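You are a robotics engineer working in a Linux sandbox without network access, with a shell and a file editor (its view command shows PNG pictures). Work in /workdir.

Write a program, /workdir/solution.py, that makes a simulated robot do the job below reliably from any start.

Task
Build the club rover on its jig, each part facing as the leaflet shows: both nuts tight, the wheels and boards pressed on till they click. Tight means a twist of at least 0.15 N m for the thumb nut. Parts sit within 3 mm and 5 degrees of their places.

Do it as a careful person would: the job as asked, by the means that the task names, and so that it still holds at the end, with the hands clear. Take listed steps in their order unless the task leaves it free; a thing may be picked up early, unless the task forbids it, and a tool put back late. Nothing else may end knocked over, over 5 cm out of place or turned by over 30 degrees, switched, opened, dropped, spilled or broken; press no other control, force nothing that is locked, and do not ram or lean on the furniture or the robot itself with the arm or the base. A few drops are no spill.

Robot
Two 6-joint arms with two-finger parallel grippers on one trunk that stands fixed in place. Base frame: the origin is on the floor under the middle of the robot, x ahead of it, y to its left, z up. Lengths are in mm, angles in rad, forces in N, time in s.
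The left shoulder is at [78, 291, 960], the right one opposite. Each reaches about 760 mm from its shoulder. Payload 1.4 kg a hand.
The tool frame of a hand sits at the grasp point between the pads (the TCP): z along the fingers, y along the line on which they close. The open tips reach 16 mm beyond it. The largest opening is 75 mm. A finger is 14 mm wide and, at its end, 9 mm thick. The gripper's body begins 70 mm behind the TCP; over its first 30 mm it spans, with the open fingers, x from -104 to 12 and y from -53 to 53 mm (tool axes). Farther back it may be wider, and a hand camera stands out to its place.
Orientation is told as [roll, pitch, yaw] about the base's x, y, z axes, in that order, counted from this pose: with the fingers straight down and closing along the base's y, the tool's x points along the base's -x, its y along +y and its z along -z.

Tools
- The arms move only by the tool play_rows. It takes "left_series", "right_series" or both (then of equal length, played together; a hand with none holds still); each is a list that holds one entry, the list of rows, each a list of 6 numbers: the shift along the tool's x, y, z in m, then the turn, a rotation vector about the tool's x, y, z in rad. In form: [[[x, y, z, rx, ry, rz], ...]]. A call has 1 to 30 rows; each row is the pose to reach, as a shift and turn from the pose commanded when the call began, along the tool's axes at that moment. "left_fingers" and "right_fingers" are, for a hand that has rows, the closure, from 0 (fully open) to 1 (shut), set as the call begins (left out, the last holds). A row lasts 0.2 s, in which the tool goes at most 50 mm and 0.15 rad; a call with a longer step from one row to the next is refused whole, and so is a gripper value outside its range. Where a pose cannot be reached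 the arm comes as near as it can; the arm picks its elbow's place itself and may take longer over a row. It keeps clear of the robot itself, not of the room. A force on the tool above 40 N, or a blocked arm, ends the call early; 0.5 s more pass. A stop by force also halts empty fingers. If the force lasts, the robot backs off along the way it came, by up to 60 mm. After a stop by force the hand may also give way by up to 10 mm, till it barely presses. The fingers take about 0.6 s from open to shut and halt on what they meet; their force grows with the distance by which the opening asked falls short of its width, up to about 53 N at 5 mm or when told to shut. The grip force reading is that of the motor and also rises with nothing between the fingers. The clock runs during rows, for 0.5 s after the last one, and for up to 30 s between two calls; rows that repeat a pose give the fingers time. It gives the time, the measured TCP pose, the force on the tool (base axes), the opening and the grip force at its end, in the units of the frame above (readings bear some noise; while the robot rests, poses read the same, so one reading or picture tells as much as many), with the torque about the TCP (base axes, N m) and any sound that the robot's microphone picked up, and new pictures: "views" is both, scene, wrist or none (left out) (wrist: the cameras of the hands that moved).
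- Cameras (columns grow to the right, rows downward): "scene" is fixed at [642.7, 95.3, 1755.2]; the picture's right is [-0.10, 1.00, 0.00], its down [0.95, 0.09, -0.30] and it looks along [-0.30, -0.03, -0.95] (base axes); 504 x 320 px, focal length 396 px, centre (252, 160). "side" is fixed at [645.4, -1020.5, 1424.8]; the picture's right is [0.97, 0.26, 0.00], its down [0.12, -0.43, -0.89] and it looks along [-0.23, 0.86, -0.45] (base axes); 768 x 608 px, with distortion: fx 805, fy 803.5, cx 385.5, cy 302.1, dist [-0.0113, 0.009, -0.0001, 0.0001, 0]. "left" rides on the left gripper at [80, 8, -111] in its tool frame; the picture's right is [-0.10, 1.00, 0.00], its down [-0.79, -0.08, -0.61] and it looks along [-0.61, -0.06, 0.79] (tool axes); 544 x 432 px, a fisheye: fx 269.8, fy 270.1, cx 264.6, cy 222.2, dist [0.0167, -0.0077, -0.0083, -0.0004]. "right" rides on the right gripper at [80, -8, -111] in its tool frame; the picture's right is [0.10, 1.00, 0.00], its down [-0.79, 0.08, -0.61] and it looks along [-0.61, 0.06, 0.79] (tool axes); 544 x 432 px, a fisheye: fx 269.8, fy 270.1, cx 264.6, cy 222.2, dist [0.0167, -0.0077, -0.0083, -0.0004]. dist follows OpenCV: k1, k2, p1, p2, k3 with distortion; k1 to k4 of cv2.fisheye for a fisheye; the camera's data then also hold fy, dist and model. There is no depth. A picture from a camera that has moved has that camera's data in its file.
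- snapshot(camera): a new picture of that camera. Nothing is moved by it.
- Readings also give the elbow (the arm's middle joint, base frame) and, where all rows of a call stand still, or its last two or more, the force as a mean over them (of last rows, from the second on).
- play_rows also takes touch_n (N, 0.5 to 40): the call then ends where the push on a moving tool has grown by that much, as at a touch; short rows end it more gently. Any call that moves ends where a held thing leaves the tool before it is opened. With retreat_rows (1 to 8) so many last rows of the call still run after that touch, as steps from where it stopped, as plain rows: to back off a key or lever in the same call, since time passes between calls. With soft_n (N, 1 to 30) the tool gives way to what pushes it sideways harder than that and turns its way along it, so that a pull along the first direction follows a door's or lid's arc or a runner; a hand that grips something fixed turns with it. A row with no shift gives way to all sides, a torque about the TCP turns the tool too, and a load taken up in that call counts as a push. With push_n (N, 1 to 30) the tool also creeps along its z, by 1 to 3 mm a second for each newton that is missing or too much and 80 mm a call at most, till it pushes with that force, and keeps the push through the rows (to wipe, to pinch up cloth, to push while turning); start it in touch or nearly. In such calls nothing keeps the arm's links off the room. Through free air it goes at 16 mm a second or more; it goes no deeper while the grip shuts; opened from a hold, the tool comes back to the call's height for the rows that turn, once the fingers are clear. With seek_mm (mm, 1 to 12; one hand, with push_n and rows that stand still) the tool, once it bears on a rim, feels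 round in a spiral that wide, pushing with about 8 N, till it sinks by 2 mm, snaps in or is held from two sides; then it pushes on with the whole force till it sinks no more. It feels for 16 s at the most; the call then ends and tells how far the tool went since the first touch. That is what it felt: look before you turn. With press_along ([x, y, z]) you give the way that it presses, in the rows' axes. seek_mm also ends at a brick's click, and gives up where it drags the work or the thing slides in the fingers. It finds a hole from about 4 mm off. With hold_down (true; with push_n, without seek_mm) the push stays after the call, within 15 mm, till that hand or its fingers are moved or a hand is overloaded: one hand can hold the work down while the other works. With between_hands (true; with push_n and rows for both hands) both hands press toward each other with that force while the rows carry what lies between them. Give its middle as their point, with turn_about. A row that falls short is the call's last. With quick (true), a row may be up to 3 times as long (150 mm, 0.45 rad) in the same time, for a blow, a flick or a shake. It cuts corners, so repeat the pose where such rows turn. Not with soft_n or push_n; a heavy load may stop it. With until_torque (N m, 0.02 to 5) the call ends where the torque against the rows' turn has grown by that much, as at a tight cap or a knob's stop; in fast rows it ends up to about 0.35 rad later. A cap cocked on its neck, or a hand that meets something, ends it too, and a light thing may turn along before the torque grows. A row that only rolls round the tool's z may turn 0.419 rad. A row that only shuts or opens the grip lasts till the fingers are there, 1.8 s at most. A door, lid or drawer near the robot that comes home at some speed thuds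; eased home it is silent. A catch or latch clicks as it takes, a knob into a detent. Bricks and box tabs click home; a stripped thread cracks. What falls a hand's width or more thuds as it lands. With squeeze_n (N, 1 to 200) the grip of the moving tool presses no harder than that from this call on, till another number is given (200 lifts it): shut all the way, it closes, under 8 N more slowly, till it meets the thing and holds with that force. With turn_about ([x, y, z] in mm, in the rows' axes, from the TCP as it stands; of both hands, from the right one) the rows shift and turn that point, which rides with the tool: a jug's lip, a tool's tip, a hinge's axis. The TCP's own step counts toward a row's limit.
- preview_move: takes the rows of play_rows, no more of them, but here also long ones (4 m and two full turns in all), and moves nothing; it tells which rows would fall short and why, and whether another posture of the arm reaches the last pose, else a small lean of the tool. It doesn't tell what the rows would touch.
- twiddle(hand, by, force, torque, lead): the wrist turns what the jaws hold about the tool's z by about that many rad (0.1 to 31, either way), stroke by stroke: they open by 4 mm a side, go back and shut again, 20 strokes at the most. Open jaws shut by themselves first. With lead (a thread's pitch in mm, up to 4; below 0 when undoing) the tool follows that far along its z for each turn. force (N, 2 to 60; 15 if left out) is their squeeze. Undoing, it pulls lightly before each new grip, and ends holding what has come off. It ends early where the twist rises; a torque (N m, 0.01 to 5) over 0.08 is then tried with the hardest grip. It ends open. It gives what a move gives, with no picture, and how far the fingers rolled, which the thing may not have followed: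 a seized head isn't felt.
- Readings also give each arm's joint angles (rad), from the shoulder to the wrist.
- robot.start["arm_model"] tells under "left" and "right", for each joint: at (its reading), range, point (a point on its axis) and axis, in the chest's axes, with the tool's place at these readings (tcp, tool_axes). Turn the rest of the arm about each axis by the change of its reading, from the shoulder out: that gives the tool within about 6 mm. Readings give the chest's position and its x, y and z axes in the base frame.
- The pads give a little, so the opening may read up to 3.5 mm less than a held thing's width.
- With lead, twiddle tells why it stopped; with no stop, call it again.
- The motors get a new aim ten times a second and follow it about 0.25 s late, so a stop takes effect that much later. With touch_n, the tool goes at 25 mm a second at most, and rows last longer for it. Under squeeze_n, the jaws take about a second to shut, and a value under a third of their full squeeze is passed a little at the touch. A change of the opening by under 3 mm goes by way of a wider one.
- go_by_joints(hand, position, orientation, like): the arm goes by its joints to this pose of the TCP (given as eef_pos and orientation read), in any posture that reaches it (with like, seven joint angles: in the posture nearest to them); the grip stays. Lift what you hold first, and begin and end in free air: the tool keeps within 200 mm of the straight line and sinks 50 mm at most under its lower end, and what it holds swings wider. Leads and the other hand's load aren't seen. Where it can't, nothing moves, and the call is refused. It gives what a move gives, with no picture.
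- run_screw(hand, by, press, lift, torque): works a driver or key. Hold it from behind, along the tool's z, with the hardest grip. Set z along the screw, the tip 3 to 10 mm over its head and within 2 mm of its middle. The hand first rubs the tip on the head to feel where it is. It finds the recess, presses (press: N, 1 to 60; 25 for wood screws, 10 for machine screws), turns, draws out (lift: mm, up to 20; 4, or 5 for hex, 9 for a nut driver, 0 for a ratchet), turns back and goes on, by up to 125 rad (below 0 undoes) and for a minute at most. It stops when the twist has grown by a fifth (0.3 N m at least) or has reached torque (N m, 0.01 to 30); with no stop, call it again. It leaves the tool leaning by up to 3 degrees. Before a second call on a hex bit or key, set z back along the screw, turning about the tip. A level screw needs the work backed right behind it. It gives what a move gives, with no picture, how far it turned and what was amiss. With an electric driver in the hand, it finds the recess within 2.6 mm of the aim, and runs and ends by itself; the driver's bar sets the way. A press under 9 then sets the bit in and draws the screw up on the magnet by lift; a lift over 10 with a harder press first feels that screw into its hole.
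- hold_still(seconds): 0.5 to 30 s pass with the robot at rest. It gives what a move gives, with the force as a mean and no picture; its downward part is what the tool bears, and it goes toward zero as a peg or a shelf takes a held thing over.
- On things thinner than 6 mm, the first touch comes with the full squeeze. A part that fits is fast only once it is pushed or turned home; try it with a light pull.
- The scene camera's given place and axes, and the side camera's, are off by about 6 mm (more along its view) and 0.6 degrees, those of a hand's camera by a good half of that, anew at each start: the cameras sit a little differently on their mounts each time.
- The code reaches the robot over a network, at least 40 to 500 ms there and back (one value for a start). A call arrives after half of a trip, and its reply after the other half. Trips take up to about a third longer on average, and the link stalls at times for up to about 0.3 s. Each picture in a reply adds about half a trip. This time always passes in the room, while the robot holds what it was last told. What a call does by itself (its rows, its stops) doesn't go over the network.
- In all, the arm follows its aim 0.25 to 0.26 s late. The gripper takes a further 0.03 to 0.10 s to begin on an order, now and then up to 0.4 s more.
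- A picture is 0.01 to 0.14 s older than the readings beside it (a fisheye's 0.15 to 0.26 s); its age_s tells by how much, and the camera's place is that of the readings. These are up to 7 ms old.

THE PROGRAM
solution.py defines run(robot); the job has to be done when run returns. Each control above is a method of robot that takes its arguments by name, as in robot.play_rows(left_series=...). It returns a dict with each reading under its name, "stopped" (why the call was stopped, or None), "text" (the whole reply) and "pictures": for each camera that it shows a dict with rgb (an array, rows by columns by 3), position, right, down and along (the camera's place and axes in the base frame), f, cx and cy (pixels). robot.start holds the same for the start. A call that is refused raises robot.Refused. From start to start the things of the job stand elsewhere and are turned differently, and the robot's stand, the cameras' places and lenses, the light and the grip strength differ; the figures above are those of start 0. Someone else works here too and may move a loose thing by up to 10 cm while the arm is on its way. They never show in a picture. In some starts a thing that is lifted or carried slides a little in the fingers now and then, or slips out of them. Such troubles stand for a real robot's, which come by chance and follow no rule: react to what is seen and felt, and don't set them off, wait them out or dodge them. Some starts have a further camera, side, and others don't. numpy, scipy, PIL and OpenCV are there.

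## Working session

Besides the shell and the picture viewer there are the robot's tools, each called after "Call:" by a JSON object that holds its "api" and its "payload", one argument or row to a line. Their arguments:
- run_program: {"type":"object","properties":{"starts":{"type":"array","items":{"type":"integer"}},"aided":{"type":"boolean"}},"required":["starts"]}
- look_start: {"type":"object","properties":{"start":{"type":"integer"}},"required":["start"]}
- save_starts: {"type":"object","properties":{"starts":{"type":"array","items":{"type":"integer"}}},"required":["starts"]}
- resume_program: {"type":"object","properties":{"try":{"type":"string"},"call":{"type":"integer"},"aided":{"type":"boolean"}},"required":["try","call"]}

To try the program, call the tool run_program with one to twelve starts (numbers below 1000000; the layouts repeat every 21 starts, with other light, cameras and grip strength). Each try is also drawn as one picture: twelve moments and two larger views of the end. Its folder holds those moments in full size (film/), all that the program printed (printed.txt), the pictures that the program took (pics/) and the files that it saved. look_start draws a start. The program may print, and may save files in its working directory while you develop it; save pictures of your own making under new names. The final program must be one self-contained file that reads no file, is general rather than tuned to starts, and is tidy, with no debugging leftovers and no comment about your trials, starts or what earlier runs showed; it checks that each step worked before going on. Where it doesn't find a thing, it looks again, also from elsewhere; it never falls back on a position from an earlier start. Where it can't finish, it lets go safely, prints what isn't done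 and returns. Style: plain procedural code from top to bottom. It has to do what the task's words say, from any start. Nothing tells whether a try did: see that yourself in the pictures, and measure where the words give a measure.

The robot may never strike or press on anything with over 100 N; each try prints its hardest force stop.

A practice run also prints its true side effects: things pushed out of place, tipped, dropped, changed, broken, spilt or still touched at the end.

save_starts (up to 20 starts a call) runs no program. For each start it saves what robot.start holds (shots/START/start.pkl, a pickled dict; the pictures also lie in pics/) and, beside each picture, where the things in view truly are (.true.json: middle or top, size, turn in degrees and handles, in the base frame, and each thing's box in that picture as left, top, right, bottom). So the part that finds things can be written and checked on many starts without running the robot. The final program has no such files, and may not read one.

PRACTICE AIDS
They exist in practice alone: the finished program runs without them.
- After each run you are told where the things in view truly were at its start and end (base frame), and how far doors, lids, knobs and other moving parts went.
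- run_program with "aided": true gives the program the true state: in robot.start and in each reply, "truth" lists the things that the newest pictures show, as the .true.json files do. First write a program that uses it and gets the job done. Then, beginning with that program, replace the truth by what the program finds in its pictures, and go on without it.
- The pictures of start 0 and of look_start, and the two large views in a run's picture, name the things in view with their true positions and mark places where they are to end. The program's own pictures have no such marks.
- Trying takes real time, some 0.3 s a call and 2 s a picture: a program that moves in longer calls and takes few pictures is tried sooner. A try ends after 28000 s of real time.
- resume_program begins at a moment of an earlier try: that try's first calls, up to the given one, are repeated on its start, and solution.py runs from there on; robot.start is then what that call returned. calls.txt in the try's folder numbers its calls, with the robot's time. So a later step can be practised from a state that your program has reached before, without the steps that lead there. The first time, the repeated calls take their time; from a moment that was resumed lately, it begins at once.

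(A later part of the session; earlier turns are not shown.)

```bash
cd /workdir/dev/src; cat h_move.py i_find.py
```

```text
# ---------------------------------------------------------------- moving

ARM_BALLS = 11
STIFFNESS = np.array([80, 80, 80, 10, 10, 10]) * 1000.0
REST = {"left": np.array([0.9, -0.15, 1.45, 1.25, 0, 0]), "right": np.array([-0.9, -0.15, 1.45, 1.25, 0, 0])}


def take_readings(job, reply):
    for line in reply["text"].splitlines():
        if line.startswith("heard"):
            job.heard += line.replace(",", " ").split()[1:]
    for arm in job.arms.values():
        arm.q = joint_angles(arm.hand, read_pose(reply, arm.hand))[0]
        arm.gap = reply[arm.hand + "_finger_gap"]
        if arm.held is not None:
            arm.held.pose = actual(job, arm) @ arm.grip


def actual(job, arm):
    return true_tool(job, arm, arm.q)


def aimed(arm):
    return joint_angles(arm.hand, arm.aim)[0]


def commanded(job, arm):
    return true_tool(job, arm, aimed(arm))


def play(job, arm, path, gap=None, **options):
    """Plays rows of joint angles, and opens or shuts the fingers to `gap` as they begin. Gives the last reply."""
    aims = tool_pose(arm.hand, np.array(path))
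    if gap is not None:
        options[arm.hand + "_fingers"] = float(np.clip(1 - gap / 75, 0, 1))
    for first in range(0, len(aims), 30):
        batch = aims[first:first + 30]
        rows = to_step(inverse(arm.aim) @ batch) * (0.001, 0.001, 0.001, 1, 1, 1)
        reply = job.robot.play_rows(**{arm.hand + "_series": [rows.tolist()]}, **options)
        take_readings(job, reply)
        arm.aim = batch[-1]
        short = [f"{key}: {value}" for key, value in reply.items() if "out of reach" in key]
        if reply["stopped"] or short or "push_n" in options:
            arm.aim, arm.lost = read_pose(reply, arm.hand), True
        if short or (reply["stopped"] and "until_torque" not in options):
            raise Trouble(f"the {arm.hand} arm was stopped: {reply['stopped'] or short[0]}")
    return reply


def regain_aim(job, arm):
    """After a stop the commanded pose is known only roughly: command the present pose anew."""
    if arm.lost:
        aim = tool_pose(arm.hand, np.clip(arm.q, JOINT_LOW + 0.02, JOINT_HIGH - 0.02))
        angles = Rotation.from_matrix(aim[:3, :3] @ FINGERS_DOWN).as_euler("xyz")
        try:
            take_readings(job, job.robot.go_by_joints(hand=arm.hand, position=aim[:3, 3].tolist(), orientation=angles.tolist()))
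            arm.aim, arm.lost = aim, False
        except job.robot.Refused:
            pass


def timed(hand, path, pace):
    """Rows along a finely spaced path of joint angles: `pace` mm a row at most, easing in and out."""
    tools = tool_pose(hand, path)
    far, angle = apart(tools[:-1], tools[1:])
    run = np.r_[0, np.cumsum(np.maximum(far / pace, angle / min(8, pace / 3)) + 1e-9)]
    count = int(run[-1] + 1) + (run[-1] > 1.5)
    steps = np.ones(count)
    steps[[0, -1]] = 0.5
    at = np.cumsum(steps) / steps.sum() * run[-1]
    return np.stack([np.interp(at, run, angles) for angles in path.T], 1)


def between(start, end, count):
    """Poses on the straight way from one to another, both included."""
    step = to_step(inverse(start) @ end)
    poses = np.tile(EYE, (count, 1, 1))
    shares = np.linspace(0, 1, count)[:, None]
    poses[:, :3, :3], poses[:, :3, 3] = Rotation.from_rotvec(shares * step[3:]).as_matrix(), shares * step[:3]
    return start @ poses


def follow(job, arm, tools, pace=20.0, hold=0, gap=None, **options):
    """Commands the tool along true poses."""
    rows = timed(arm.hand, np.r_[[aimed(arm)], joints_for(job, arm, np.array(tools)[1:])], pace)
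    return play(job, arm, np.r_[rows, [rows[-1]] * hold] if hold else rows, gap, **options)


def glide(job, arm, goal, pace=20.0, hold=0, gap=None, **options):
    return follow(job, arm, between(commanded(job, arm), goal, 12), pace, hold, gap, **options)


def stay(job, arm, rows, gap=None, **options):
    return play(job, arm, [aimed(arm)] * rows, gap, **options)


def joints_for(job, arm, tools):
    q, room = solve(job, arm, tools)
    if np.min(room) < 0.002:
        raise Trouble(f"a pose is out of the {arm.hand} arm's reach")
    return q


def creep(job, arm, goal, rows=4, gap=None):
    """Goes slowly to a pose nearby in free air, and learns by how much the command must lead the soft joints."""
    q = joints_for(job, arm, goal)
    play(job, arm, np.linspace(aimed(arm), q + arm.lead, rows + 1)[1:], gap)
    arm.lead = arm.lead + 0.45 * (q - arm.q)


def hover(job, arm, goal, within, tries, spot=EYE):
    """Creeps until a spot on the tool is truly within so many mm of its goal, along each axis."""
    for _ in range(tries):
        creep(job, arm, goal, int(3 + apart(actual(job, arm), goal)[0] / 8))
        if (np.abs((goal @ spot - actual(job, arm) @ spot)[:3, 3]) <= within).all():
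            return True
    return False


def arm_spheres(job, arm, q, as_read=False):
    """Middles (one set for each row of q) and radii of spheres that cover an arm, truly or as its readings have it."""
    errors = arm.errors * (not as_read)
    upper, fore, wrist, flange, tool = link_poses(arm.hand, q + joint_errors(q, errors))
    hand = [(x, y, -75, 36) for x in (-80, -45, -10) for y in (-40, 0, 40)] + [(80, 0, -120, 28), (42, 0, -120, 22), (-44, 0, -125, 52)]
    hand += [(x, side * (arm.gap / 2 + 4), z, r) for side in SIDES for x, z, r in ((0, 9, 8), (-4, -3, 11), (-11, -18, 17), (-26, -36, 28))]
    groups = ((upper, [(0, 0, z, 48) for z in (70, 140, 200, 264)]), (fore, [(x, 0, 58, 46) for x in (50, 115, 180, 245)]),
              (wrist, [(0, 0, 74, 48), (-68, 0, 70, 44), (-45, 0, 30, 36)]), (tool, hand))
    middles = np.concatenate([carry(stand_pose(job, arm, errors) @ link, np.array(balls)[:, :3]) for link, balls in groups], -2)
    return middles, np.concatenate([np.array(balls)[:, 3] for _, balls in groups])


def arms_apart(job, arm, q, other_q, balls=None):
    """Least distance from an arm at each row of q to the other arm, or to that one's first few spheres.

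    The robot guards itself by its readings, so these must stay apart as well as the true arms.
    """
    gaps = []
    for as_read in (False, True):
        mine, radii = arm_spheres(job, arm, np.atleast_2d(q), as_read)
        theirs, their_radii = arm_spheres(job, job.arms[OTHER[arm.hand]], other_q, as_read)
        gaps.append((norm(mine[:, :, None] - theirs[:balls]) - radii[:, None] - their_radii[:balls]).min((1, 2)))
    return np.min(gaps, 0)


def hand_points(arm):
    points = [pad_points(arm.gap)[::4], body_points(arm.gap)]
    return np.concatenate(points + ([carry(arm.grip, arm.held.kind.shape.corners)] if arm.held is not None else []))


def route(job, arm, goal_q):
    """A clear path of joint angles to the goal, or None."""
    other, start_q = job.arms[OTHER[arm.hand]], aimed(arm)
    maps, points = height_map(job, [arm.held, other.held]), hand_points(arm)
    ends = true_tool(job, arm, np.array([start_q, goal_q]))
    near = arms_apart(job, arm, np.array([start_q, goal_q]), other.q).min()
    for rise in (0, 25, 50, 90, 140, None):
        raised, room = solve(job, arm, shift(0, 0, rise or 0) @ ends)
        lifted = np.array([start_q, goal_q]) - np.array([0, 1, 0, 0, 0, 0]) * (140 if rise is None else rise) / 400
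        raised = np.where(room[:, None] > 0.03, raised, lifted)
        tucked = [np.r_[q[0], REST[arm.hand][1:]] for q in raised] if rise is None else []
        stops = [start_q, raised[0]] + tucked + [raised[1], goal_q]
        path = np.concatenate([np.linspace(a, b, int(np.abs(a - b).max() / 0.025) + 2) for a, b in zip(stops, stops[1:])])
        tools = true_tool(job, arm, path)
        from_ends = np.minimum(*[far + 2 * angle for far, angle in (apart(end, tools) for end in ends)])
        clear = np.where(from_ends > 45, clearance(maps[2], tools, points) > 12, clearance(maps[0], tools, points) > np.minimum(
            from_ends / 4, 3) + min(clearance(maps[0], ends, points).min(), 0) - 1)
        if clear.all() and (arms_apart(job, arm, path, other.q) > np.minimum(from_ends / 3 + near - 5, 35)).all():
            return path
    return None


def way_to(job, arm, goal_q):
    """A clear path to these joint angles, or None. The other arm makes way if it must."""
    regain_aim(job, arm)
    other = job.arms[OTHER[arm.hand]]
    path = route(job, arm, goal_q) if arms_apart(job, arm, goal_q, other.q)[0] > 45 or other.held is not None else None
    if path is None and other.held is None and goal_q is not REST[arm.hand] and park(job, other):
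        path = route(job, arm, goal_q)
    return path


def travel(job, arm, goal_q, gap=None):
    path = way_to(job, arm, goal_q)
    if path is None:
        raise Trouble(f"the {arm.hand} arm finds no clear way")
    rows = timed(arm.hand, path, 44)
    play(job, arm, np.r_[rows, rows[-1:]], gap)
    arm.lead = 0.6 * (goal_q - arm.q)


def park(job, arm):
    """Takes an arm out of the way. Tells whether it had to move."""
    away = norm(arm.q - REST[arm.hand]) > 0.1
    if away:
        travel(job, arm, REST[arm.hand])
    return away


def travel_to(job, arm, goal, gap=None):
    travel(job, arm, joints_for(job, arm, goal), gap)


def look(job, arm):
    picture = job.robot.snapshot(camera=arm.hand)["pictures"][arm.hand]
    arm.q = joint_angles(arm.hand, camera_pose(picture) @ inverse(arm.mount))[0]
    if arm.held is not None:
        arm.held.pose = actual(job, arm) @ arm.grip
    view = hand_view(job, arm, picture)
    if arm.held is not None:
        arm.held.pose = actual(job, arm) @ arm.grip
    return view


def viewpoints(job, arm, target, distances):
    """Joint angles at which the hand's camera sees a point from clear air, with the lines of sight."""
    choices = np.arange(0, 360, 15), (-20, -5, 10, 25, 40, 55), distances, (0.1, 0.35, 0.58), (-0.3, 0, 0.3)
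    headings, tilts, fars, rises, asides = [values.ravel() for values in np.meshgrid(*choices)]
    tools = turn(2, np.radians(headings)) @ turn(1, -np.radians(tilts)) @ pose_of(FINGERS_DOWN, (0, 0, 0))
    cameras = tools @ mount_pose(arm)
    sights = (cameras @ turn(1, asides) @ turn(0, rises))[:, :3, 2]
    tools[:, :3, 3] = target - sights * fars[:, None] - cameras[:, :3, 3]
    q, room = solve(job, arm, tools)
    good = room > 0.08
    good[good] = clearance(np.maximum(height_map(job, [arm.held])[2], MAT + 45), tools[good], hand_points(arm)) > 20
    return q[good], sights[good], fars[good]


def force_offset(job, arm, q, point, force):
    """How far the joints' command must lead for the soft joints to press with a force at a point."""
    tool = true_tool(job, arm, q)
    moved = true_tool(job, arm, q + 1e-4 * np.eye(6)) @ inverse(tool)
    return (carry(moved, point[None])[:, 0] - point) @ force / 1e-4 / STIFFNESS


def start_job(robot):
    job = Record(robot=robot, parts=new_parts(), heard=[], chassis=EYE, setting=SETTING,
                 arms={hand: new_arm(robot.start, hand) for hand in HANDS})
    job.jig, _ = find_jig(robot.start["pictures"]["scene"])
    return job


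# ---------------------------------------------------------------- finding the parts

def surroundings(job, part):
    return [(job.setting, EYE)] + known_parts(job, part)


def hands_seen_from(job, view):
    """The view, with the other gripper among the things that may hide something."""
    other = job.arms[OTHER[view.hand]]
    tool = actual(job, other)
    view.near = view.near[:2] + [(PALM, tool), (model(finger_solids(other.gap), 20), tool)]
    return view


def refit(job, part, views, doubt=(3, 3, 3, 0.08, 0.08, 0.08), reaches=(8, 4, 2)):
    return fit_edges(part.kind.shape, part.pose, views, surroundings(job, part), doubt, reaches, shift(part.kind.middle))


def laid_flat(job, part, pose):
    """The resting pose next to this one if the floor under the part is level, else None."""
    kind = part.kind
    corners = carry(pose, kind.shape.corners)
    floors = corners[:, 2] - clearance(height_map(job, [part])[0], pose, kind.shape.corners[:, None])
    low = corners[:, 2] < corners[:, 2].min() + 3
    for rest in kind.rests:
        ups = (rest.pose @ kind.turns)[:, 2, :3]
        up = pose[:3, :3] @ ups[(ups @ pose[2, :3]).argmax()]
        if up[2] > np.cos(np.radians(6)):
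            middle = carry(pose, kind.middle)
            flat = shift(middle) @ from_step(np.r_[0, 0, 0, np.cross(up, (0, 0, 1))]) @ shift(-middle) @ pose
            drop = carry(flat, kind.shape.corners)[:, 2].min() - floors[low].max()
            if abs(drop) < 3 and (floors[low] > floors[low].max() - 0.5).mean() > 0.3:
                return shift(0, 0, -drop) @ flat
    return None


def refit_lying(job, part, views, reaches=(6, 3, 2)):
    """Fits a loose part, flat on the floor if it seems to lie so."""
    found = refit(job, part, views, (2, 2, 1, 0.04, 0.04, 0.04), reaches)
    flat = laid_flat(job, part, found.pose)
    if flat is not None:
        pivot = inverse(flat) @ shift(carry(flat, part.kind.middle))
        lying = fit_edges(part.kind.shape, flat, views, surroundings(job, part), (2, 2, 0.2, 0.001, 0.001, 0.04), (3, 2), pivot)
        if lying.score > 0.85 * found.score:
            return lying
    return found


def refit_held(job, arm, views, reaches=(8, 4, 2)):
    """Fits the held part, which can hardly move but along the pads."""
    part = arm.held
    tool = actual(job, arm)
    found = fit_edges(part.kind.shape, tool @ arm.grip, views, surroundings(job, part), (1.5, 0.6, 1.5, 0.015, 0.06, 0.015), reaches,
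                      inverse(arm.grip))
    return found


def refit_chassis(job, views):
    """The chassis has some play in the jig; the parts that are built in go with it."""
    found = fit_edges(CHASSIS, job.chassis, views, [(BENCH, EYE)] + known_parts(job), (0.7, 0.7, 0.1, 0.001, 0.001, 0.007), (4, 2), shift(0, 0, DECK))
    if found.score > 0.25:
        for part in job.parts:
            if part.done:
                part.pose = found.pose @ inverse(job.chassis) @ part.pose
        job.chassis = found.pose
        job.setting = model(BENCH.solids + [moved(solid, found.pose) for solid in CHASSIS.solids], 3)
    return found.score
```

```bash
cd /workdir/dev/src; cat i_search.py j_plan.py
```

```text
# ---------------------------------------------------------------- searching the bench

SURVEY_SPOTS = ((60, 0), (130, -110), (290, -90), (300, 70), (140, 110))
SIGHTS = unit(np.array([np.cos(np.arange(200) * 2.39996), np.sin(np.arange(200) * 2.39996), np.tan(np.arcsin(np.linspace(-0.995, 0.995, 200)))]).T)
UNKNOWN = model([box("paper", 470, (192, 560), (TABLE, TABLE + 0.1)), box("paper", (-700, -395), (70, 560), (TABLE, TABLE + 0.1)),
                 box("paper", (405, 700), (75, 560), (MAT, MAT + 0.1))], 50)


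def view_of(job, arm, target, distances, earlier=()):
    """A picture of a point, if possible from another side than the earlier ones. None if the arm can't get one."""
    q, sights, fars = viewpoints(job, arm, target, distances)
    cost = fars / 200 + sights[:, 2] + 0.3 * norm(q - arm.q)
    for view in earlier:
        cost += 4 * np.maximum(sights @ unit(target - view.pose[:3, 3]) - 0.7, 0)
    for index in np.argsort(cost)[:40:4]:
        if way_to(job, arm, q[index]) is not None:
            travel(job, arm, q[index])
            return hands_seen_from(job, look(job, arm))
    return None


def survey(job):
    """Pictures of the whole bench: each hand takes those of its own half."""
    views = []
    for arm, side in zip(job.arms.values(), SIDES):
        park(job, job.arms[OTHER[arm.hand]])
        views += [view_of(job, arm, np.array([side * x, y, MAT + 10]), (260, 300, 350, 420, 500)) for x, y in SURVEY_SPOTS]
    return [view for view in views if view is not None and view.sure]


def backdrop(job, view, ways, others):
    """Along a 2-D array of rays: the picture's tones, how well the known things explain them, and how far these are."""
    pixels = project(view, ways)
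    tones = tone(sample(view.image, pixels))
    depth, paint, thing, _ = cast([(UNKNOWN, EYE), (job.setting, EYE)] + others + view.near, view.pose, ways.reshape(-1, 3))
    depth, paint = np.where(thing == 0, 1e4, depth).reshape(ways.shape[:2]), np.where(thing == 0, -1, paint).reshape(ways.shape[:2])
    explained = np.zeros(paint.shape)
    for index in np.unique(paint):
        lit = tones.copy()
        lit[..., 2] += np.clip(TONES[index, 2] - tones[..., 2], 0, 1.5) * 0.6
        explained = np.maximum(explained, cv2.dilate(np.uint8(paint == index), np.ones((3, 3))) * likeness(lit, index))
    return tones, explained, np.where(in_picture(view, pixels), depth, 0)


def evidence(tones, explained, paint):
    """Log of the odds that pixels show a paint rather than what is known to be there."""
    return np.log((likeness(tones, paint) + 0.1) / (explained + 0.1))


def likely_spots(job, kind, views, others, count):
    """Points just above the bench where the pictures show most of a part's telling colours."""
    grid = np.moveaxis(np.mgrid[-440:441:4, -204:205:4], 0, -1)
    floor = height_map(job, job.parts)[0][grid[..., 1] - MAP_CORNER[1], grid[..., 0] - MAP_CORNER[0]]
    points = np.dstack([grid, np.minimum(floor, DECK) + 10])
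    total, weights = 0, 0.3
    for view in views:
        local = carry(inverse(view.pose), points)
        tones, explained, depth = backdrop(job, view, unit(local), others)
        weight = (depth > norm(local) - 15) * np.minimum(300 / norm(local), 1.5) ** 3
        odds = np.max([evidence(tones, explained, PAINT_INDEX[paint]) for paint in kind.telling], 0)
        total, weights = total + weight * np.maximum(odds, 0) ** 2, weights + weight
    heat, spots = cv2.GaussianBlur(total / weights, (0, 0), kind.radius / 10), []
    while len(spots) < count and (not spots or heat.max() > 0.2 * spots[0][1]):
        spots.append((points[np.unravel_index(heat.argmax(), heat.shape)], heat.max()))
        heat[norm(grid - spots[-1][0][:2]) < 1.3 * kind.radius + 10] = 0
    return [spot for spot, _ in spots]


def appearances(kind):
    """For each direction of sight: evenly spread points on the part as it looks from there, their paints, and its area."""
    if kind.looks is None:
        points, paints, areas = [], [], []
        grid = np.mgrid[-1.3:1.3:44j, -1.3:1.3:44j, 60:61].reshape(3, -1).T
        for sight in SIGHTS:
            axes = Rotation.align_vectors([sight], [UP])[0].as_matrix()
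            eye = pose_of(axes, kind.middle - 60 * kind.radius * sight)
            depth, paint, thing, _ = cast([(kind.shape, EYE)], eye, unit(grid))
            seen = np.flatnonzero(thing == 0)
            chosen = seen[(np.arange(110) * 0.618034 % 1 * len(seen)).astype(int)]
            points.append(carry(eye, unit(grid)[chosen] * depth[chosen, None]))
            paints.append(paint[chosen])
            areas.append(len(seen) * (kind.radius * 2.6 / 43) ** 2)
        kind.looks = np.float32(points), np.array(paints), np.array(areas)
    return kind.looks


def patch_about(job, view, kind, spot, others):
    """The evidence for each of a part's paints round a spot, as a pinhole camera aimed there would see it: a pixel a mm."""
    toward = carry(inverse(view.pose), spot)
    far, half = norm(toward), int(1.3 * kind.radius + 25)
    aim = pose_of(Rotation.align_vectors([toward], [UP])[0].as_matrix(), (0, 0, 0))
    ways = np.moveaxis(np.mgrid[-half:half + 1, -half:half + 1], 0, -1)
    ways = unit(np.dstack([ways, np.full(ways.shape[:2], far)]))
    tones, explained, depth = backdrop(job, view, carry(aim, ways), others)
    odds = np.zeros((len(PAINTS),) + depth.shape, np.float32)
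    for paint in {solid.paint for solid in kind.shape.solids}:
        odds[paint] = evidence(tones, explained, paint)
    middle = depth[half - 12:half + 13, half - 12:half + 13]
    return Record(view=view, pose=view.pose @ aim, far=far, half=half, odds=odds, depth=depth * ways[..., 2],
                  worth=(middle > far - 30).mean() / far)


def colour_score(kind, patches, poses):
    """The evidence for a part at each of these poses, as an area."""
    points, paints, areas = appearances(kind)
    total = 0
    for patch in patches:
        local = np.float32(inverse(patch.pose) @ poses)
        look_ = (local[:, 2, :3] @ SIGHTS.T).argmax(1)
        seen = carry(local, points[look_])
        cells = np.clip(seen[..., :2] * (patch.far / seen[..., 2:]) + patch.half + 0.5, 0, 2 * patch.half).astype(np.int32)
        odds = patch.odds[paints[look_], cells[..., 0], cells[..., 1]] * (seen[..., 2] < patch.depth[cells[..., 0], cells[..., 1]] + 3)
        total = total + odds.mean(1) * areas[look_] * patch.worth
    return total / sum(patch.worth for patch in patches)


def differences(kind, pose, poses):
    """How far a part's outline would have to move from one pose to each of the others."""
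    middles = norm(carry(poses, kind.middle[None])[:, 0] - carry(pose, kind.middle))
    cosines = (np.einsum("tij,nij->tn", (pose @ kind.turns)[:, :3, :3], poses[:, :3, :3]).max(0) - 1) / 2
    return middles + kind.radius * np.arccos(np.clip(cosines, -1, 1))


def distinct_best(kind, poses, scores, count, spacing):
    chosen, scores = [], scores.copy()
    while len(chosen) < count and scores.max() > -np.inf:
        chosen.append(scores.argmax())
        scores[differences(kind, poses[chosen[-1]], poses) < spacing * kind.radius] = -np.inf
    return poses[chosen]


def search_pose(job, part, views, spot, others):
    """The pose near a spot in which a part explains the pictures best, with the fit's quality. None if the spot isn't seen."""
    kind, random = part.kind, np.random.default_rng(0)
    views = sorted(views, key=lambda view: norm(view.pose[:3, 3] - spot))
    views = [view for view in views if in_picture(view, project(view, carry(inverse(view.pose), spot)))][:6]
    patches = sorted((patch_about(job, view, kind, spot, others) for view in views), key=lambda patch: -patch.worth)[:4]
    patches = [patch for patch in patches if patch.worth > 1e-3]
    if not patches:
        return None
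    lying = np.array([turn(2, yaw) @ rest.pose for rest in kind.rests for yaw in np.radians(np.arange(0, 360, 15))])
    poses = np.tile(EYE, (5000, 1, 1))
    poses[:, :3, :3] = Rotation.random(len(poses), random_state=1).as_matrix()
    poses[:2500, :3, :3] = lying[np.arange(2500) % len(lying), :3, :3]
    poses[:, :3, 3] = spot + random.normal(0, 2 + kind.radius / 6, (len(poses), 3)) - poses[:, :3, :3] @ kind.middle
    poses[:, 2, 3] -= clearance(height_map(job, job.parts)[0], poses, kind.shape.corners[::2])
    poses = distinct_best(kind, poses, colour_score(kind, patches, poses), 32, 0.5)
    for size in np.geomspace(1, 0.15, 12):
        nudges = np.tile(EYE, (len(poses), int(900 / len(poses)), 1, 1))
        steps = random.normal(0, size, nudges[:, 1:].shape[:2] + (6,)) * (3, 3, 3, 0.16, 0.16, 0.16)
        nudges[:, 1:, :3, :3] = Rotation.from_rotvec(steps[..., 3:].reshape(-1, 3)).as_matrix().reshape(steps.shape[:2] + (3, 3))
        nudges[:, 1:, :3, 3] = steps[..., :3]
        tried = poses[:, None] @ shift(kind.middle) @ nudges @ shift(-kind.middle)
        scores = colour_score(kind, patches, tried.reshape(-1, 4, 4)).reshape(tried.shape[:2])
        poses = distinct_best(kind, tried[np.arange(len(tried)), scores.argmax(1)], scores.max(1), max(4, int(0.8 * len(tried))), 0.4)
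    scene, fits = [(job.setting, EYE)] + others, []
    for pose in poses:
        found = fit_edges(kind.shape, pose, [patch.view for patch in patches], scene, (3, 3, 3, 0.15, 0.15, 0.15), (4, 2), shift(kind.middle))
        found.colour = colour_score(kind, patches, found.pose[None])[0] / appearances(kind)[2].mean()
        found.quality, found.views = found.score * max(found.colour, 0), [patch.view for patch in patches]
        fits.append(found)
    job.fits = fits  #dbg
    return max(fits, key=lambda found: found.quality)


# ---------------------------------------------------------------- choosing grasps

def grasps_for(kind):
    if kind.grasps is None:
        kind.grasps = grasps_of(kind.shape, kind.pinches)
    return kind.grasps


def some_grasps(grasps, chosen):
    return Record(poses=grasps.poses[chosen], widths=grasps.widths[chosen], costs=grasps.costs[chosen])


def seat_costs(job, arm, part, grasps, maps):
    """For each grasp the cost of bringing the part into its place, and the part's pose there.

    The part goes the last `drop` mm without the fingers needing room. The clamp's holes allow a slant.
    """
    slants = np.array((0, 4, -4, 8, -8) if part.kind is CLAMP else (0,))
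    seats = job.chassis @ shift(-part.way * part.drop) @ part.home @ turn(0, np.radians(slants))[:, None] @ part.kind.turns
    seats = seats.reshape(-1, 4, 4)
    cost = grasp_table(job, arm, grasps, seats, maps, 2, -part.way * (part.stroke + 8 - part.drop))[0]
    cost += np.repeat(np.abs(slants) / 8, len(part.kind.turns))[:, None]
    return cost.min(0), seats[cost.argmin(0)]


def free_spots(job, part, maps):
    """A few well separated spots on the mat where there is room to lay the part down, the best first."""
    free = (maps[1] < MAT + 1) & (maps[0] > MAT - 0.01)
    room = cv2.distanceTransform(free.astype(np.uint8), cv2.DIST_L2, 3)
    spots = np.mgrid[-330:331:10, -140:121:10].reshape(2, -1).T
    spare = room[spots[:, 1] - MAP_CORNER[1], spots[:, 0] - MAP_CORNER[0]] - part.kind.radius
    feet = carry(inverse(job.jig), np.array(list(ARM_FOOT.values())))[:, :2]
    awkward = np.abs(norm(spots[:, None] - feet) - 400)
    cost = np.where(spare > 4, awkward.min(1) / 100 + awkward.max(1) / 200 - np.minimum(spare, 30) / 20, np.inf)
    chosen = []
    while np.isfinite(cost.min()) and len(chosen) < 4:
        chosen.append(spots[cost.argmin()])
        cost[norm(spots - chosen[-1]) < 90] = np.inf
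    return chosen


def set_downs(job, part, maps):
    """Poses in which the part may be laid down on the way, each with a cost for the chance that it topples."""
    for spot in free_spots(job, part, maps):
        for rest in part.kind.rests:
            if rest.tipping > 9:
                round_on_top = part.kind.round_about is not None and abs(rest.pose[2, part.kind.round_about]) > 0.9
                for yaw in range(0, 1 if round_on_top else 360, 30):
                    yield shift(*spot, MAT) @ turn(2, np.radians(yaw)) @ rest.pose, 3 + 12 / rest.tipping


def thinned(cost, count):
    """Indices of the cheapest few grasps and of an even choice among the other possible ones."""
    possible = np.flatnonzero(np.isfinite(cost))
    return np.r_[possible[np.argsort(cost[possible])[:count // 4]], possible[::len(possible) // count + 1]]


def meeting_poses(job):
    """Poses of a part, turned every way, low over the bench between the two arms."""
    poses = np.tile(EYE, (900, 1, 1))
    poses[:, :3, :3] = Rotation.random(len(poses), random_state=0).as_matrix()
    poses[:, :3, 3] = carry(inverse(job.jig), np.array([(420, 0, 890), (480, 0, 900), (380, 0, 910)]))[np.arange(len(poses)) % 3]
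    return poses


def hands_apart(giving, giver_width, taking, taker_width):
    """The least distance between two grippers on one part, also while either of them comes or goes."""
    points = np.r_[pad_points(taker_width + 8)[::2], pad_points(taker_width, False), body_points(taker_width)]
    poses = shift(0, 0, 12) @ inverse(giving) @ taking, inverse(giving) @ taking, inverse(giving) @ taking @ shift(0, 0, -12)
    return distance_to(gripper_room(giver_width), carry(np.array(poses), points)).min()


def plan_hand_over(job, grasps, takes, to_go, maps):
    """The cheapest way to pass a part from one hand to the other, or None."""
    arms, meetings, best = list(job.arms.values()), meeting_poses(job), None
    for giver, taker in ((0, 1), (1, 0)):
        sets = np.unique(thinned(takes[giver], 80)), np.unique(thinned(to_go[taker], 60))
        if not (len(sets[0]) and len(sets[1])):
            continue
        tools = [meetings[:, None] @ grasps.poses[chosen] for chosen in sets]
        rooms = [np.where(poses[..., 2, 2] < 0.1, solve(job, arms[index], poses)[1], 0) for index, poses in zip((giver, taker), tools)]
        common = np.float32(rooms[0] > 0.2).T @ np.float32(rooms[1] > 0.2)
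        facing = grasps.poses[sets[0], :3, 2] @ grasps.poses[sets[1], :3, 2].T
        cost = takes[giver, sets[0], None] + to_go[taker, sets[1]] + 2 * facing + np.where(common > 1, 4 + 2 / np.sqrt(common + 1), np.inf)
        for pair in np.argsort(cost, None)[:500]:
            first, second = np.unravel_index(pair, cost.shape)
            if cost[first, second] >= (best.cost if best else np.inf):
                break
            giving, taking = sets[0][first], sets[1][second]
            space = hands_apart(grasps.poses[giving], grasps.widths[giving], grasps.poses[taking], grasps.widths[taking])
            total = cost[first, second] + max(0, 8 - space) / 2
            if space < 2 or (best and total >= best.cost):
                continue
            room = np.minimum(rooms[0][:, first], rooms[1][:, second])
            for index in np.argsort(-room)[:min(5, int(common[first, second]))]:
                both = np.array([tools[0][index, first], tools[1][index, second]])
                q = [solve(job, arms[hand], tool)[0] for hand, tool in zip((giver, taker), both)]
                if clearance(maps[2], both, body_points(40)).min() > 20 and arms_apart(job, arms[giver], *q, ARM_BALLS)[0] > 20:
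                    best = Record(cost=total, giver=giver, giving=giving, taker=taker, taking=taking, pose=meetings[index])
                    break
    return best


def plan_move(job, part):
    """The next move with a part: which arm takes it how, who takes it over, and where it goes.

    The move is final if it ends at the part's place. Otherwise the part is laid down to be grasped anew.
    """
    maps, arms = height_map(job, [part]), list(job.arms.values())
    grasps, turns = grasps_for(part.kind), part.kind.turns
    takes, lying = map(np.array, zip(*[grasp_costs(job, arm, grasps, part.pose @ turns, maps) for arm in arms]))
    to_go, goals = map(np.array, zip(*[seat_costs(job, arm, part, grasps, maps) for arm in arms]))
    takes += np.random.default_rng(part.tries).random(takes.shape) * min(part.tries, 3) * 0.4
    final = np.ones(to_go.shape, bool)
    if (takes + to_go).min() > 7.5 and np.isfinite(takes).any():
        chosen = np.unique(np.concatenate([thinned(cost, 70) for cost in (*takes, *to_go, grasps.costs)]))
        grasps = some_grasps(grasps, chosen)
        takes, lying, to_go, goals, final = [table[:, chosen] for table in (takes, lying, to_go, goals, final)]
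        stops = []
        for pose, risk in set_downs(job, part, maps):
            cost, poses = map(np.array, zip(*[grasp_costs(job, arm, grasps, pose @ turns, maps) for arm in arms]))
            stops.append((cost, poses, risk))
        for cost, poses, risk in stops * 3:
            through = cost + (cost + to_go).min() + risk
            better = through < to_go
            to_go[better], goals[better], final[better] = through[better], poses[better], False

    def hold(hand, index):
        return Record(arm=arms[hand], grasp=grasps.poses[index], width=grasps.widths[index], start=lying[hand, index],
                      goal=goals[hand, index], final=final[hand, index], taker=None)
    total = takes + to_go
    passing = plan_hand_over(job, grasps, takes, to_go, maps) if total.min() > 12 else None
    if passing and passing.cost < total.min():
        move = hold(passing.giver, passing.giving)
        move.taker, move.goal = hold(passing.taker, passing.taking), passing.pose
        move.cost = passing.cost  #dbg
        return move
    if not np.isfinite(total.min()):
        raise Trouble(f"no grasp leads from where the {part.name} lies to its place")
    move = hold(*np.unravel_index(total.argmin(), total.shape))
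    move.cost = total.min()  #dbg
    return move
```

```bash
cd /workdir/dev/src; cat k_handle.py l_turn.py
```

```text
# ---------------------------------------------------------------- picking up and laying down

def between_pads(grasp, tool):
    """The pose that a part takes in the hand: the pads set its side and two of its angles."""
    step = to_step(inverse(grasp) @ tool) * (1, 0, 1, 0, 1, 0)
    return inverse(grasp @ from_step(step))


def close_on(job, arm, part, grasp, width):
    """Brings the open fingers from their standoff round the part and shuts them."""
    goal = part.pose @ grasp
    creep(job, arm, goal @ shift(0, 0, -14))
    hover(job, arm, goal, 1.1, 4)
    grip = between_pads(grasp, inverse(part.pose) @ actual(job, arm))
    print(" close", rel(actual(job, arm), goal)[:3], end=" ")  #dbg
    stay(job, arm, 3, 0, squeeze_n=200)
    print("gap", arm.gap, width)  #dbg
    if not width - 5 < arm.gap < width + 2.5:
        raise Trouble(f"the {part.name} is not between the fingers")
    return grip


def pick(job, part, move):
    arm = move.arm
    print("##", part.name, arm.hand, move.width, show(move.start @ move.grasp), show(move.goal @ move.grasp), round(move.cost, 1), "t", job.robot.last["time_s"])  #dbg
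    part.pose = move.start
    travel_to(job, arm, part.pose @ move.grasp @ shift(0, 0, -STANDOFF), opening_for(move.width))
    found = refit_lying(job, part, [look(job, arm)])
    print(" refit", round(found.score, 2), rel(found.pose, part.pose), end="")  #dbg
    part.pose = found.pose
    arm.grip = close_on(job, arm, part, move.grasp, move.width)
    arm.held = part
    glide(job, arm, shift(0, 0, 25) @ commanded(job, arm), 12)


def check_grip(job, arm, views):
    found = refit_held(job, arm, views)
    grip = inverse(actual(job, arm)) @ found.pose
    print(" grip", round(found.score, 2), found.count, rel(grip, arm.grip))  #dbg
    arm.grip, arm.held.pose = grip, found.pose


def relax(job, arm):
    """Takes the load off the hand where it stands."""
    play(job, arm, np.linspace(aimed(arm), arm.q + arm.lead, 4)[1:])


def release(job, arm, by=6):
    """Opens the fingers and draws them back."""
    part, arm.held = arm.held, None
    clear = actual(job, arm) @ shift(0, 0, -STANDOFF)
    stay(job, arm, 3, min(75, arm.gap + by + 1))
    for _ in range(3):
        with suppress(Trouble):
            creep(job, arm, clear, 5)
            break
    return part


def lay_down(job, arm, pose):
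    travel_to(job, arm, shift(0, 0, 20) @ pose @ inverse(arm.grip))
    check_grip(job, arm, [look(job, arm)])
    for height in (7, -0.5):
        creep(job, arm, shift(0, 0, height) @ pose @ inverse(arm.grip))
    release(job, arm, 9).pose = pose


def watch(job, arm, part):
    """The other hand's view of a part from the side while this hand works there, or None."""
    other, tool = job.arms[OTHER[arm.hand]], actual(job, arm)
    target = carry(part.pose, part.kind.middle)
    q, sights, fars = viewpoints(job, other, target, (180, 220, 260, 310, 370))
    free = np.flatnonzero(arms_apart(job, other, q, arm.q) > 48)
    q, sights, fars = q[free], sights[free], fars[free]
    own = unit(target - (tool @ mount_pose(arm))[:3, 3])
    scene = [(PALM, tool), (model(finger_solids(arm.gap), 20), tool)] + known_parts(job, part)
    spots = carry(part.pose, part.kind.shape.corners[::len(part.kind.shape.corners) // 7]) * 0.9 + 0.1 * target
    hidden = np.mean([cast(scene, shift(spot), -sights)[0] < 500 for spot in spots], 0)
    cost = fars / 150 - 1.5 * norm(np.cross(sights, own)) + 0.15 * norm(q - other.q) + 2 * hidden + np.maximum(sights[:, 2] + 0.5, 0) * 2
    for index in np.argsort(cost)[:6]:
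        if route(job, other, q[index]) is not None:
            print(" watch", fars[index], round(hidden[index], 1), sights[index].round(1), end="")  #dbg
            travel(job, other, q[index])
            return hands_seen_from(job, look(job, other))
    return None


# ---------------------------------------------------------------- putting in

FEELING_SPOTS = np.array([(0, 0)] + [(radius * np.cos(angle), radius * np.sin(angle)) for radius, angles in (
    (1.3, np.arange(5) * 2.51), (2.3, np.arange(7) * 1.8)) for angle in angles])


def way_left(job, arm, seat):
    """How far the held part still is from its seat, along its way in."""
    return (job.chassis @ seat - arm.held.pose)[:3, 3] @ arm.held.way


def on_way(job, arm, seat, left):
    """The tool's pose when the held part is still `left` mm from its seat, which is given in the chassis' frame."""
    return shift(-arm.held.way * left) @ job.chassis @ seat @ inverse(arm.grip)


def press(job, arm, tools, forces):
    """Plays tool poses while the soft joints press the held part on with these forces."""
    part = arm.held
    q = joints_for(job, arm, np.array(tools))
    give = [force_offset(job, arm, q[-1], carry(part.pose, part.plug), force) for force in np.eye(3)]
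    return play(job, arm, q + arm.lead + np.array(forces) @ give)


def is_in(job, arm, seat):
    return clicked(job) or way_left(job, arm, seat) < arm.held.stroke - arm.held.drop - 2.6


def corner_first(job, arm, seat):
    """Dips one corner of the held part into its bay, slides it into the bay's corner and levels it there."""
    part, maps = arm.held, height_map(job, [arm.held])
    at_rim, options = on_way(job, arm, seat, part.stroke - part.drop), []
    for toward in np.array([(x, y, 0) for x in SIDES for y in SIDES[part.kind is MOTOR:]]):
        low = (at_rim @ arm.grip)[:3, 3] + (toward - UP) * part.foot
        slant = np.array([0, 0, 0, -0.065 * toward[1], 0.13 * toward[0], 0])
        deepest = shift(low - 3 * UP) @ from_step(slant) @ shift(-low) @ at_rim
        room = np.minimum([clearance(maps[1], deepest, pad_points(arm.gap)), clearance(maps[1], deepest, body_points(arm.gap)) - 4,
                           solve(job, arm, shift(7 * UP + 4 * toward) @ deepest)[1] * 60], 3)
        options.append((norm(low - at_rim[:3, 3]) / 30 - room.min() - 0.2 * room.sum(), toward, low, slant))
    _, toward, low, slant = min(options, key=lambda option: option[0])

    def tool(offset, share=1.0):
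        return shift(low + offset) @ from_step(share * slant) @ shift(-low) @ at_rim
    start, end = -toward * (2.5, 3.5, 0), 4 * toward
    hover(job, arm, tool(start + 4 * UP), (1.2, 1.8, 2), 3, arm.grip)
    print("  hover", toward[:2], rel(part.pose, tool(start + 4 * UP) @ arm.grip)[:3], end="")  #dbg
    offsets = np.r_[np.linspace(start + 4 * UP, start - 3 * UP, 6)[1:], np.linspace(start, end, 7)[1:] - 3 * UP]
    tools = [tool(offset) for offset in offsets] + [tool(end - (4 - share) * UP, share) for share in np.linspace(1, 0, 7)[1:]]
    press(job, arm, tools, np.outer([0, 0, 0, 0.8, 1.6] + [2] * 12, -UP))
    print(" level", rel(part.pose, job.chassis @ seat)[:3], end="")  #dbg
    there = (part.pose - at_rim @ arm.grip)[:3, 3] * (1, 1, 0) - 0.5 * toward
    press(job, arm, [tool(offset - 5.5 * UP, 0) for offset in np.linspace(end, there, 4)[1:]], [-2 * UP] * 3)
    print(" end", rel(part.pose, job.chassis @ seat), is_in(job, arm, seat))  #dbg
    return is_in(job, arm, seat)


def feel_in(job, arm, seat):
    """Sets the held part on the rim of its place and feels about, pressing lightly, until it slips in."""
    part = arm.held
    rim, level = part.stroke - part.drop, part.way == 0
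    hover(job, arm, on_way(job, arm, seat, rim + 3), np.where(level, 0.7, 1.5), 4, arm.grip @ shift(part.plug))
    print("  hover", rel(part.pose, job.chassis @ seat), end="")  #dbg
    press(job, arm, [on_way(job, arm, seat, rim + left) for left in (2, 1, 0, -1, -2, -3, -3)], np.outer((0, 0, 0, 0, 0.5, 1, 1.6), part.way))
    lead, drag = np.zeros(3), 2.0
    for spot in FEELING_SPOTS @ np.eye(3)[level] + carry(job.chassis @ seat, part.plug):
        print(" ", rel(part.pose, job.chassis @ seat)[:3], end="")  #dbg
        if is_in(job, arm, seat):
            break
        way = unit((spot - carry(part.pose, part.plug)) * level)
        leads = np.linspace(lead, spot - carry(job.chassis @ seat, part.plug) + drag * way, 5)[1:]
        press(job, arm, [shift(step) @ on_way(job, arm, seat, rim - 3) for step in leads], [1.3 * part.way] * 4)
        lead, drag = leads[-1], np.clip(drag + 0.7 * (spot - carry(part.pose, part.plug)) @ way, 0.5, 5)
    print(" ", is_in(job, arm, seat))  #dbg
    return is_in(job, arm, seat)


def push_home(job, arm, seat):
    """Presses the held part home; a part that should click is pressed harder until it does."""
    part = arm.held
    for force in (2, 4, 6, 9, 13, 18, 24) if part.clicks else (2.0,):
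        if clicked(job):
            break
        aside = (part.pose - job.chassis @ seat)[:3, 3] * (part.way == 0)
        goal = shift(0.7 * aside) @ on_way(job, arm, seat, -part.drop if part.clicks else 0)
        press(job, arm, [goal] * 3, np.outer((0.7, 0.85, 1), force * part.way))
        print("  push", force, rel(part.pose, job.chassis @ seat), wrench(job, arm)[:3].round(1), job.heard)  #dbg


def clicked(job):
    """Whether the last thing heard since the part came to its place was a click rather than a coming off."""
    sounds = [sound for sound in job.heard if sound in ("snap", "click", "pop")]
    return bool(sounds) and sounds[-1] != "pop"


def measure(job, arm, watched):
    """Looks at the held part and the chassis with both hands' cameras."""
    views = [look(job, arm)] + ([hands_seen_from(job, look(job, job.arms[OTHER[arm.hand]]))] if watched else [])
    refit_chassis(job, views)
    if arm.held is not None:
        check_grip(job, arm, views)
    return views


def put_in(job, arm, goal):
    part, seat = arm.held, inverse(job.chassis) @ goal
    travel_to(job, arm, on_way(job, arm, seat, part.stroke - part.drop + 8))
    views = [look(job, arm)]
    check_grip(job, arm, views)
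    views += [view for view in [watch(job, arm, part)] if view]
    refit_chassis(job, views)
    check_grip(job, arm, views)
    job.heard = []
    for attempt in range(5):
        if attempt:
            measure(job, arm, len(views) > 1)
        if (corner_first if part.foot else feel_in)(job, arm, seat):
            break
        creep(job, arm, on_way(job, arm, seat, part.stroke - part.drop + 7))
    else:
        raise Trouble(f"the {part.name} does not go in")
    push_home(job, arm, seat)
    relax(job, arm)
    release(job, arm)
    home = job.chassis @ part.home @ part.kind.turns
    part.pose = home[apart(home, part.pose)[1].argmin()]
    views = measure(job, arm, len(views) > 1)
    found = refit(job, part, views)
    print(" END", round(found.score, 2), rel(found.pose, part.pose), "chassis", rel(job.chassis @ shift(0, 0, DECK), shift(0, 0, DECK)), job.heard)  #dbg
    part.pose, part.done = found.pose, True


def move_part(job, part):
    move = plan_move(job, part)
    pick(job, part, move)
    if move.final:
        put_in(job, move.arm, move.goal)
        if part.kind is NUT:
            tighten(job, part)
    else:
        lay_down(job, move.arm, move.goal)
        found = refit(job, part, [look(job, move.arm)])
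        print(" LAID", round(found.score, 2), rel(found.pose, part.pose))  #dbg
        part.pose = found.pose


# ---------------------------------------------------------------- tightening a nut

NUT_OPENING, NUT_TWIST, THREAD_PITCH = 38.0, 0.22, 0.8


def plan_strokes(job, part):
    """The arm and grasp that can turn a nut farthest, with the nut's poses along one clockwise stroke."""
    maps, grasps = height_map(job, [part]), grasps_for(NUT)
    seat = job.chassis @ shift(0, 0, 2.5) @ part.home
    poses, best = seat @ turn(2, -np.radians(np.arange(0, 720, 6))), None
    for arm in job.arms.values():
        cost, tools = grasp_table(job, arm, grasps, poses[:60], maps, (NUT_OPENING - 22.7) / 2, (0, 0, 6))
        cost, swing = np.r_[cost, cost], np.tile(solve(job, arm, tools)[0][..., 5], (2, 1))
        for length in range(24, 5, -1):
            windows = np.lib.stride_tricks.sliding_window_view(np.arange(120), length)[:60]
            total = cost[windows].mean(1) + cost[windows].max(1) / 2 + 40 / length
            total[np.abs(np.diff(swing[windows], axis=1)).max(1) > 0.5] = np.inf
            first, grasp = np.unravel_index(total.argmin(), total.shape)
            if total[first, grasp] < (best.cost if best else np.inf):
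                best = Record(cost=total[first, grasp], arm=arm, grasp=grasps.poses[grasp], poses=poses[windows[first]])
    if best is None:
        raise Trouble(f"no hand can turn the {part.name}")
    return best


def stroke(job, arm, plan, height, push):
    """Turns the nut through one stroke and swings the open fingers back. Gives the angle turned, and whether the twist stopped it."""
    sweep = np.radians(6) * (len(plan.poses) - 1)
    angles = np.linspace(0, sweep, int(sweep / 0.135) + 2)
    nuts = shift(0, 0, height) @ job.chassis @ plan.start @ turn(2, -angles)
    q = joints_for(job, arm, nuts @ plan.grasp)
    hover(job, arm, nuts[0] @ plan.grasp, 2.2, 2) if np.abs((actual(job, arm) - nuts[0] @ plan.grasp)[:3, 3]).max() > 2.2 else None
    rows = q + np.linspace(1, 0, len(q))[:, None] * arm.lead + [force_offset(job, arm, row, nuts[0, :3, 3], -push * UP) for row in q]
    stay(job, arm, 2, 0, squeeze_n=50)
    if not 19 < arm.gap < 25:
        raise Trouble("the nut is not between the fingers")
    reply = play(job, arm, rows[1:], until_torque=NUT_TWIST)
    reached = norm(q - arm.q).argmin()
    print(f" [{np.degrees(angles[reached]):.0f} {wrench(job, arm)[5]:.2f} g{arm.gap} z{(actual(job, arm) - nuts[reached] @ plan.grasp)[2, 3]:.1f}{' STOP' * bool(reply['stopped'])}]", end="")  #dbg
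    back = (q + np.linspace(1, 0, len(q))[:, None] * arm.lead)[:reached:2][::-1]
    play(job, arm, np.r_[[q[reached]] * 2, back, q[:1] + arm.lead], NUT_OPENING, quick=True)
    arm.lead = arm.lead + 0.4 * (q[0] - arm.q)
    return angles[reached], bool(reply["stopped"])


def tighten(job, part):
    """Turns a nut down, stroke by stroke, until it has twice in a row withstood the twist."""
    plan = plan_strokes(job, part)
    arm, plan.start = plan.arm, inverse(job.chassis) @ plan.poses[0]
    standoff = plan.poses[0] @ plan.grasp @ shift(0, 0, -STANDOFF)
    print("## tighten", arm.hand, show(standoff), len(plan.poses) * 6, "t", job.robot.last["time_s"])  #dbg
    travel_to(job, arm, standoff, NUT_OPENING)
    refit_chassis(job, [look(job, arm)])
    creep(job, arm, standoff @ shift(0, 0, STANDOFF - 14))
    turned, withstood = 0, 0
    while withstood < 2:
        if turned > 11 * 2 * np.pi:
            raise Trouble(f"the {part.name} does not get tight")
        angle, stopped = stroke(job, arm, plan, max(2.5 - THREAD_PITCH * turned / (2 * np.pi), 0), 1.5 if turned < 6 else 0.3)
        turned, withstood = turned + angle, (withstood + 1) * stopped
    creep(job, arm, standoff, 5)
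    part.pose = job.chassis @ part.home
    found = refit(job, part, [look(job, arm)], (0.5, 0.5, 3, 0.01, 0.01, 0.01))  #dbg
    print(" TIGHT", round(turned / 2 / np.pi, 1), round(found.score, 2), rel(found.pose, part.pose), "t", job.robot.last["time_s"])  #dbg
```

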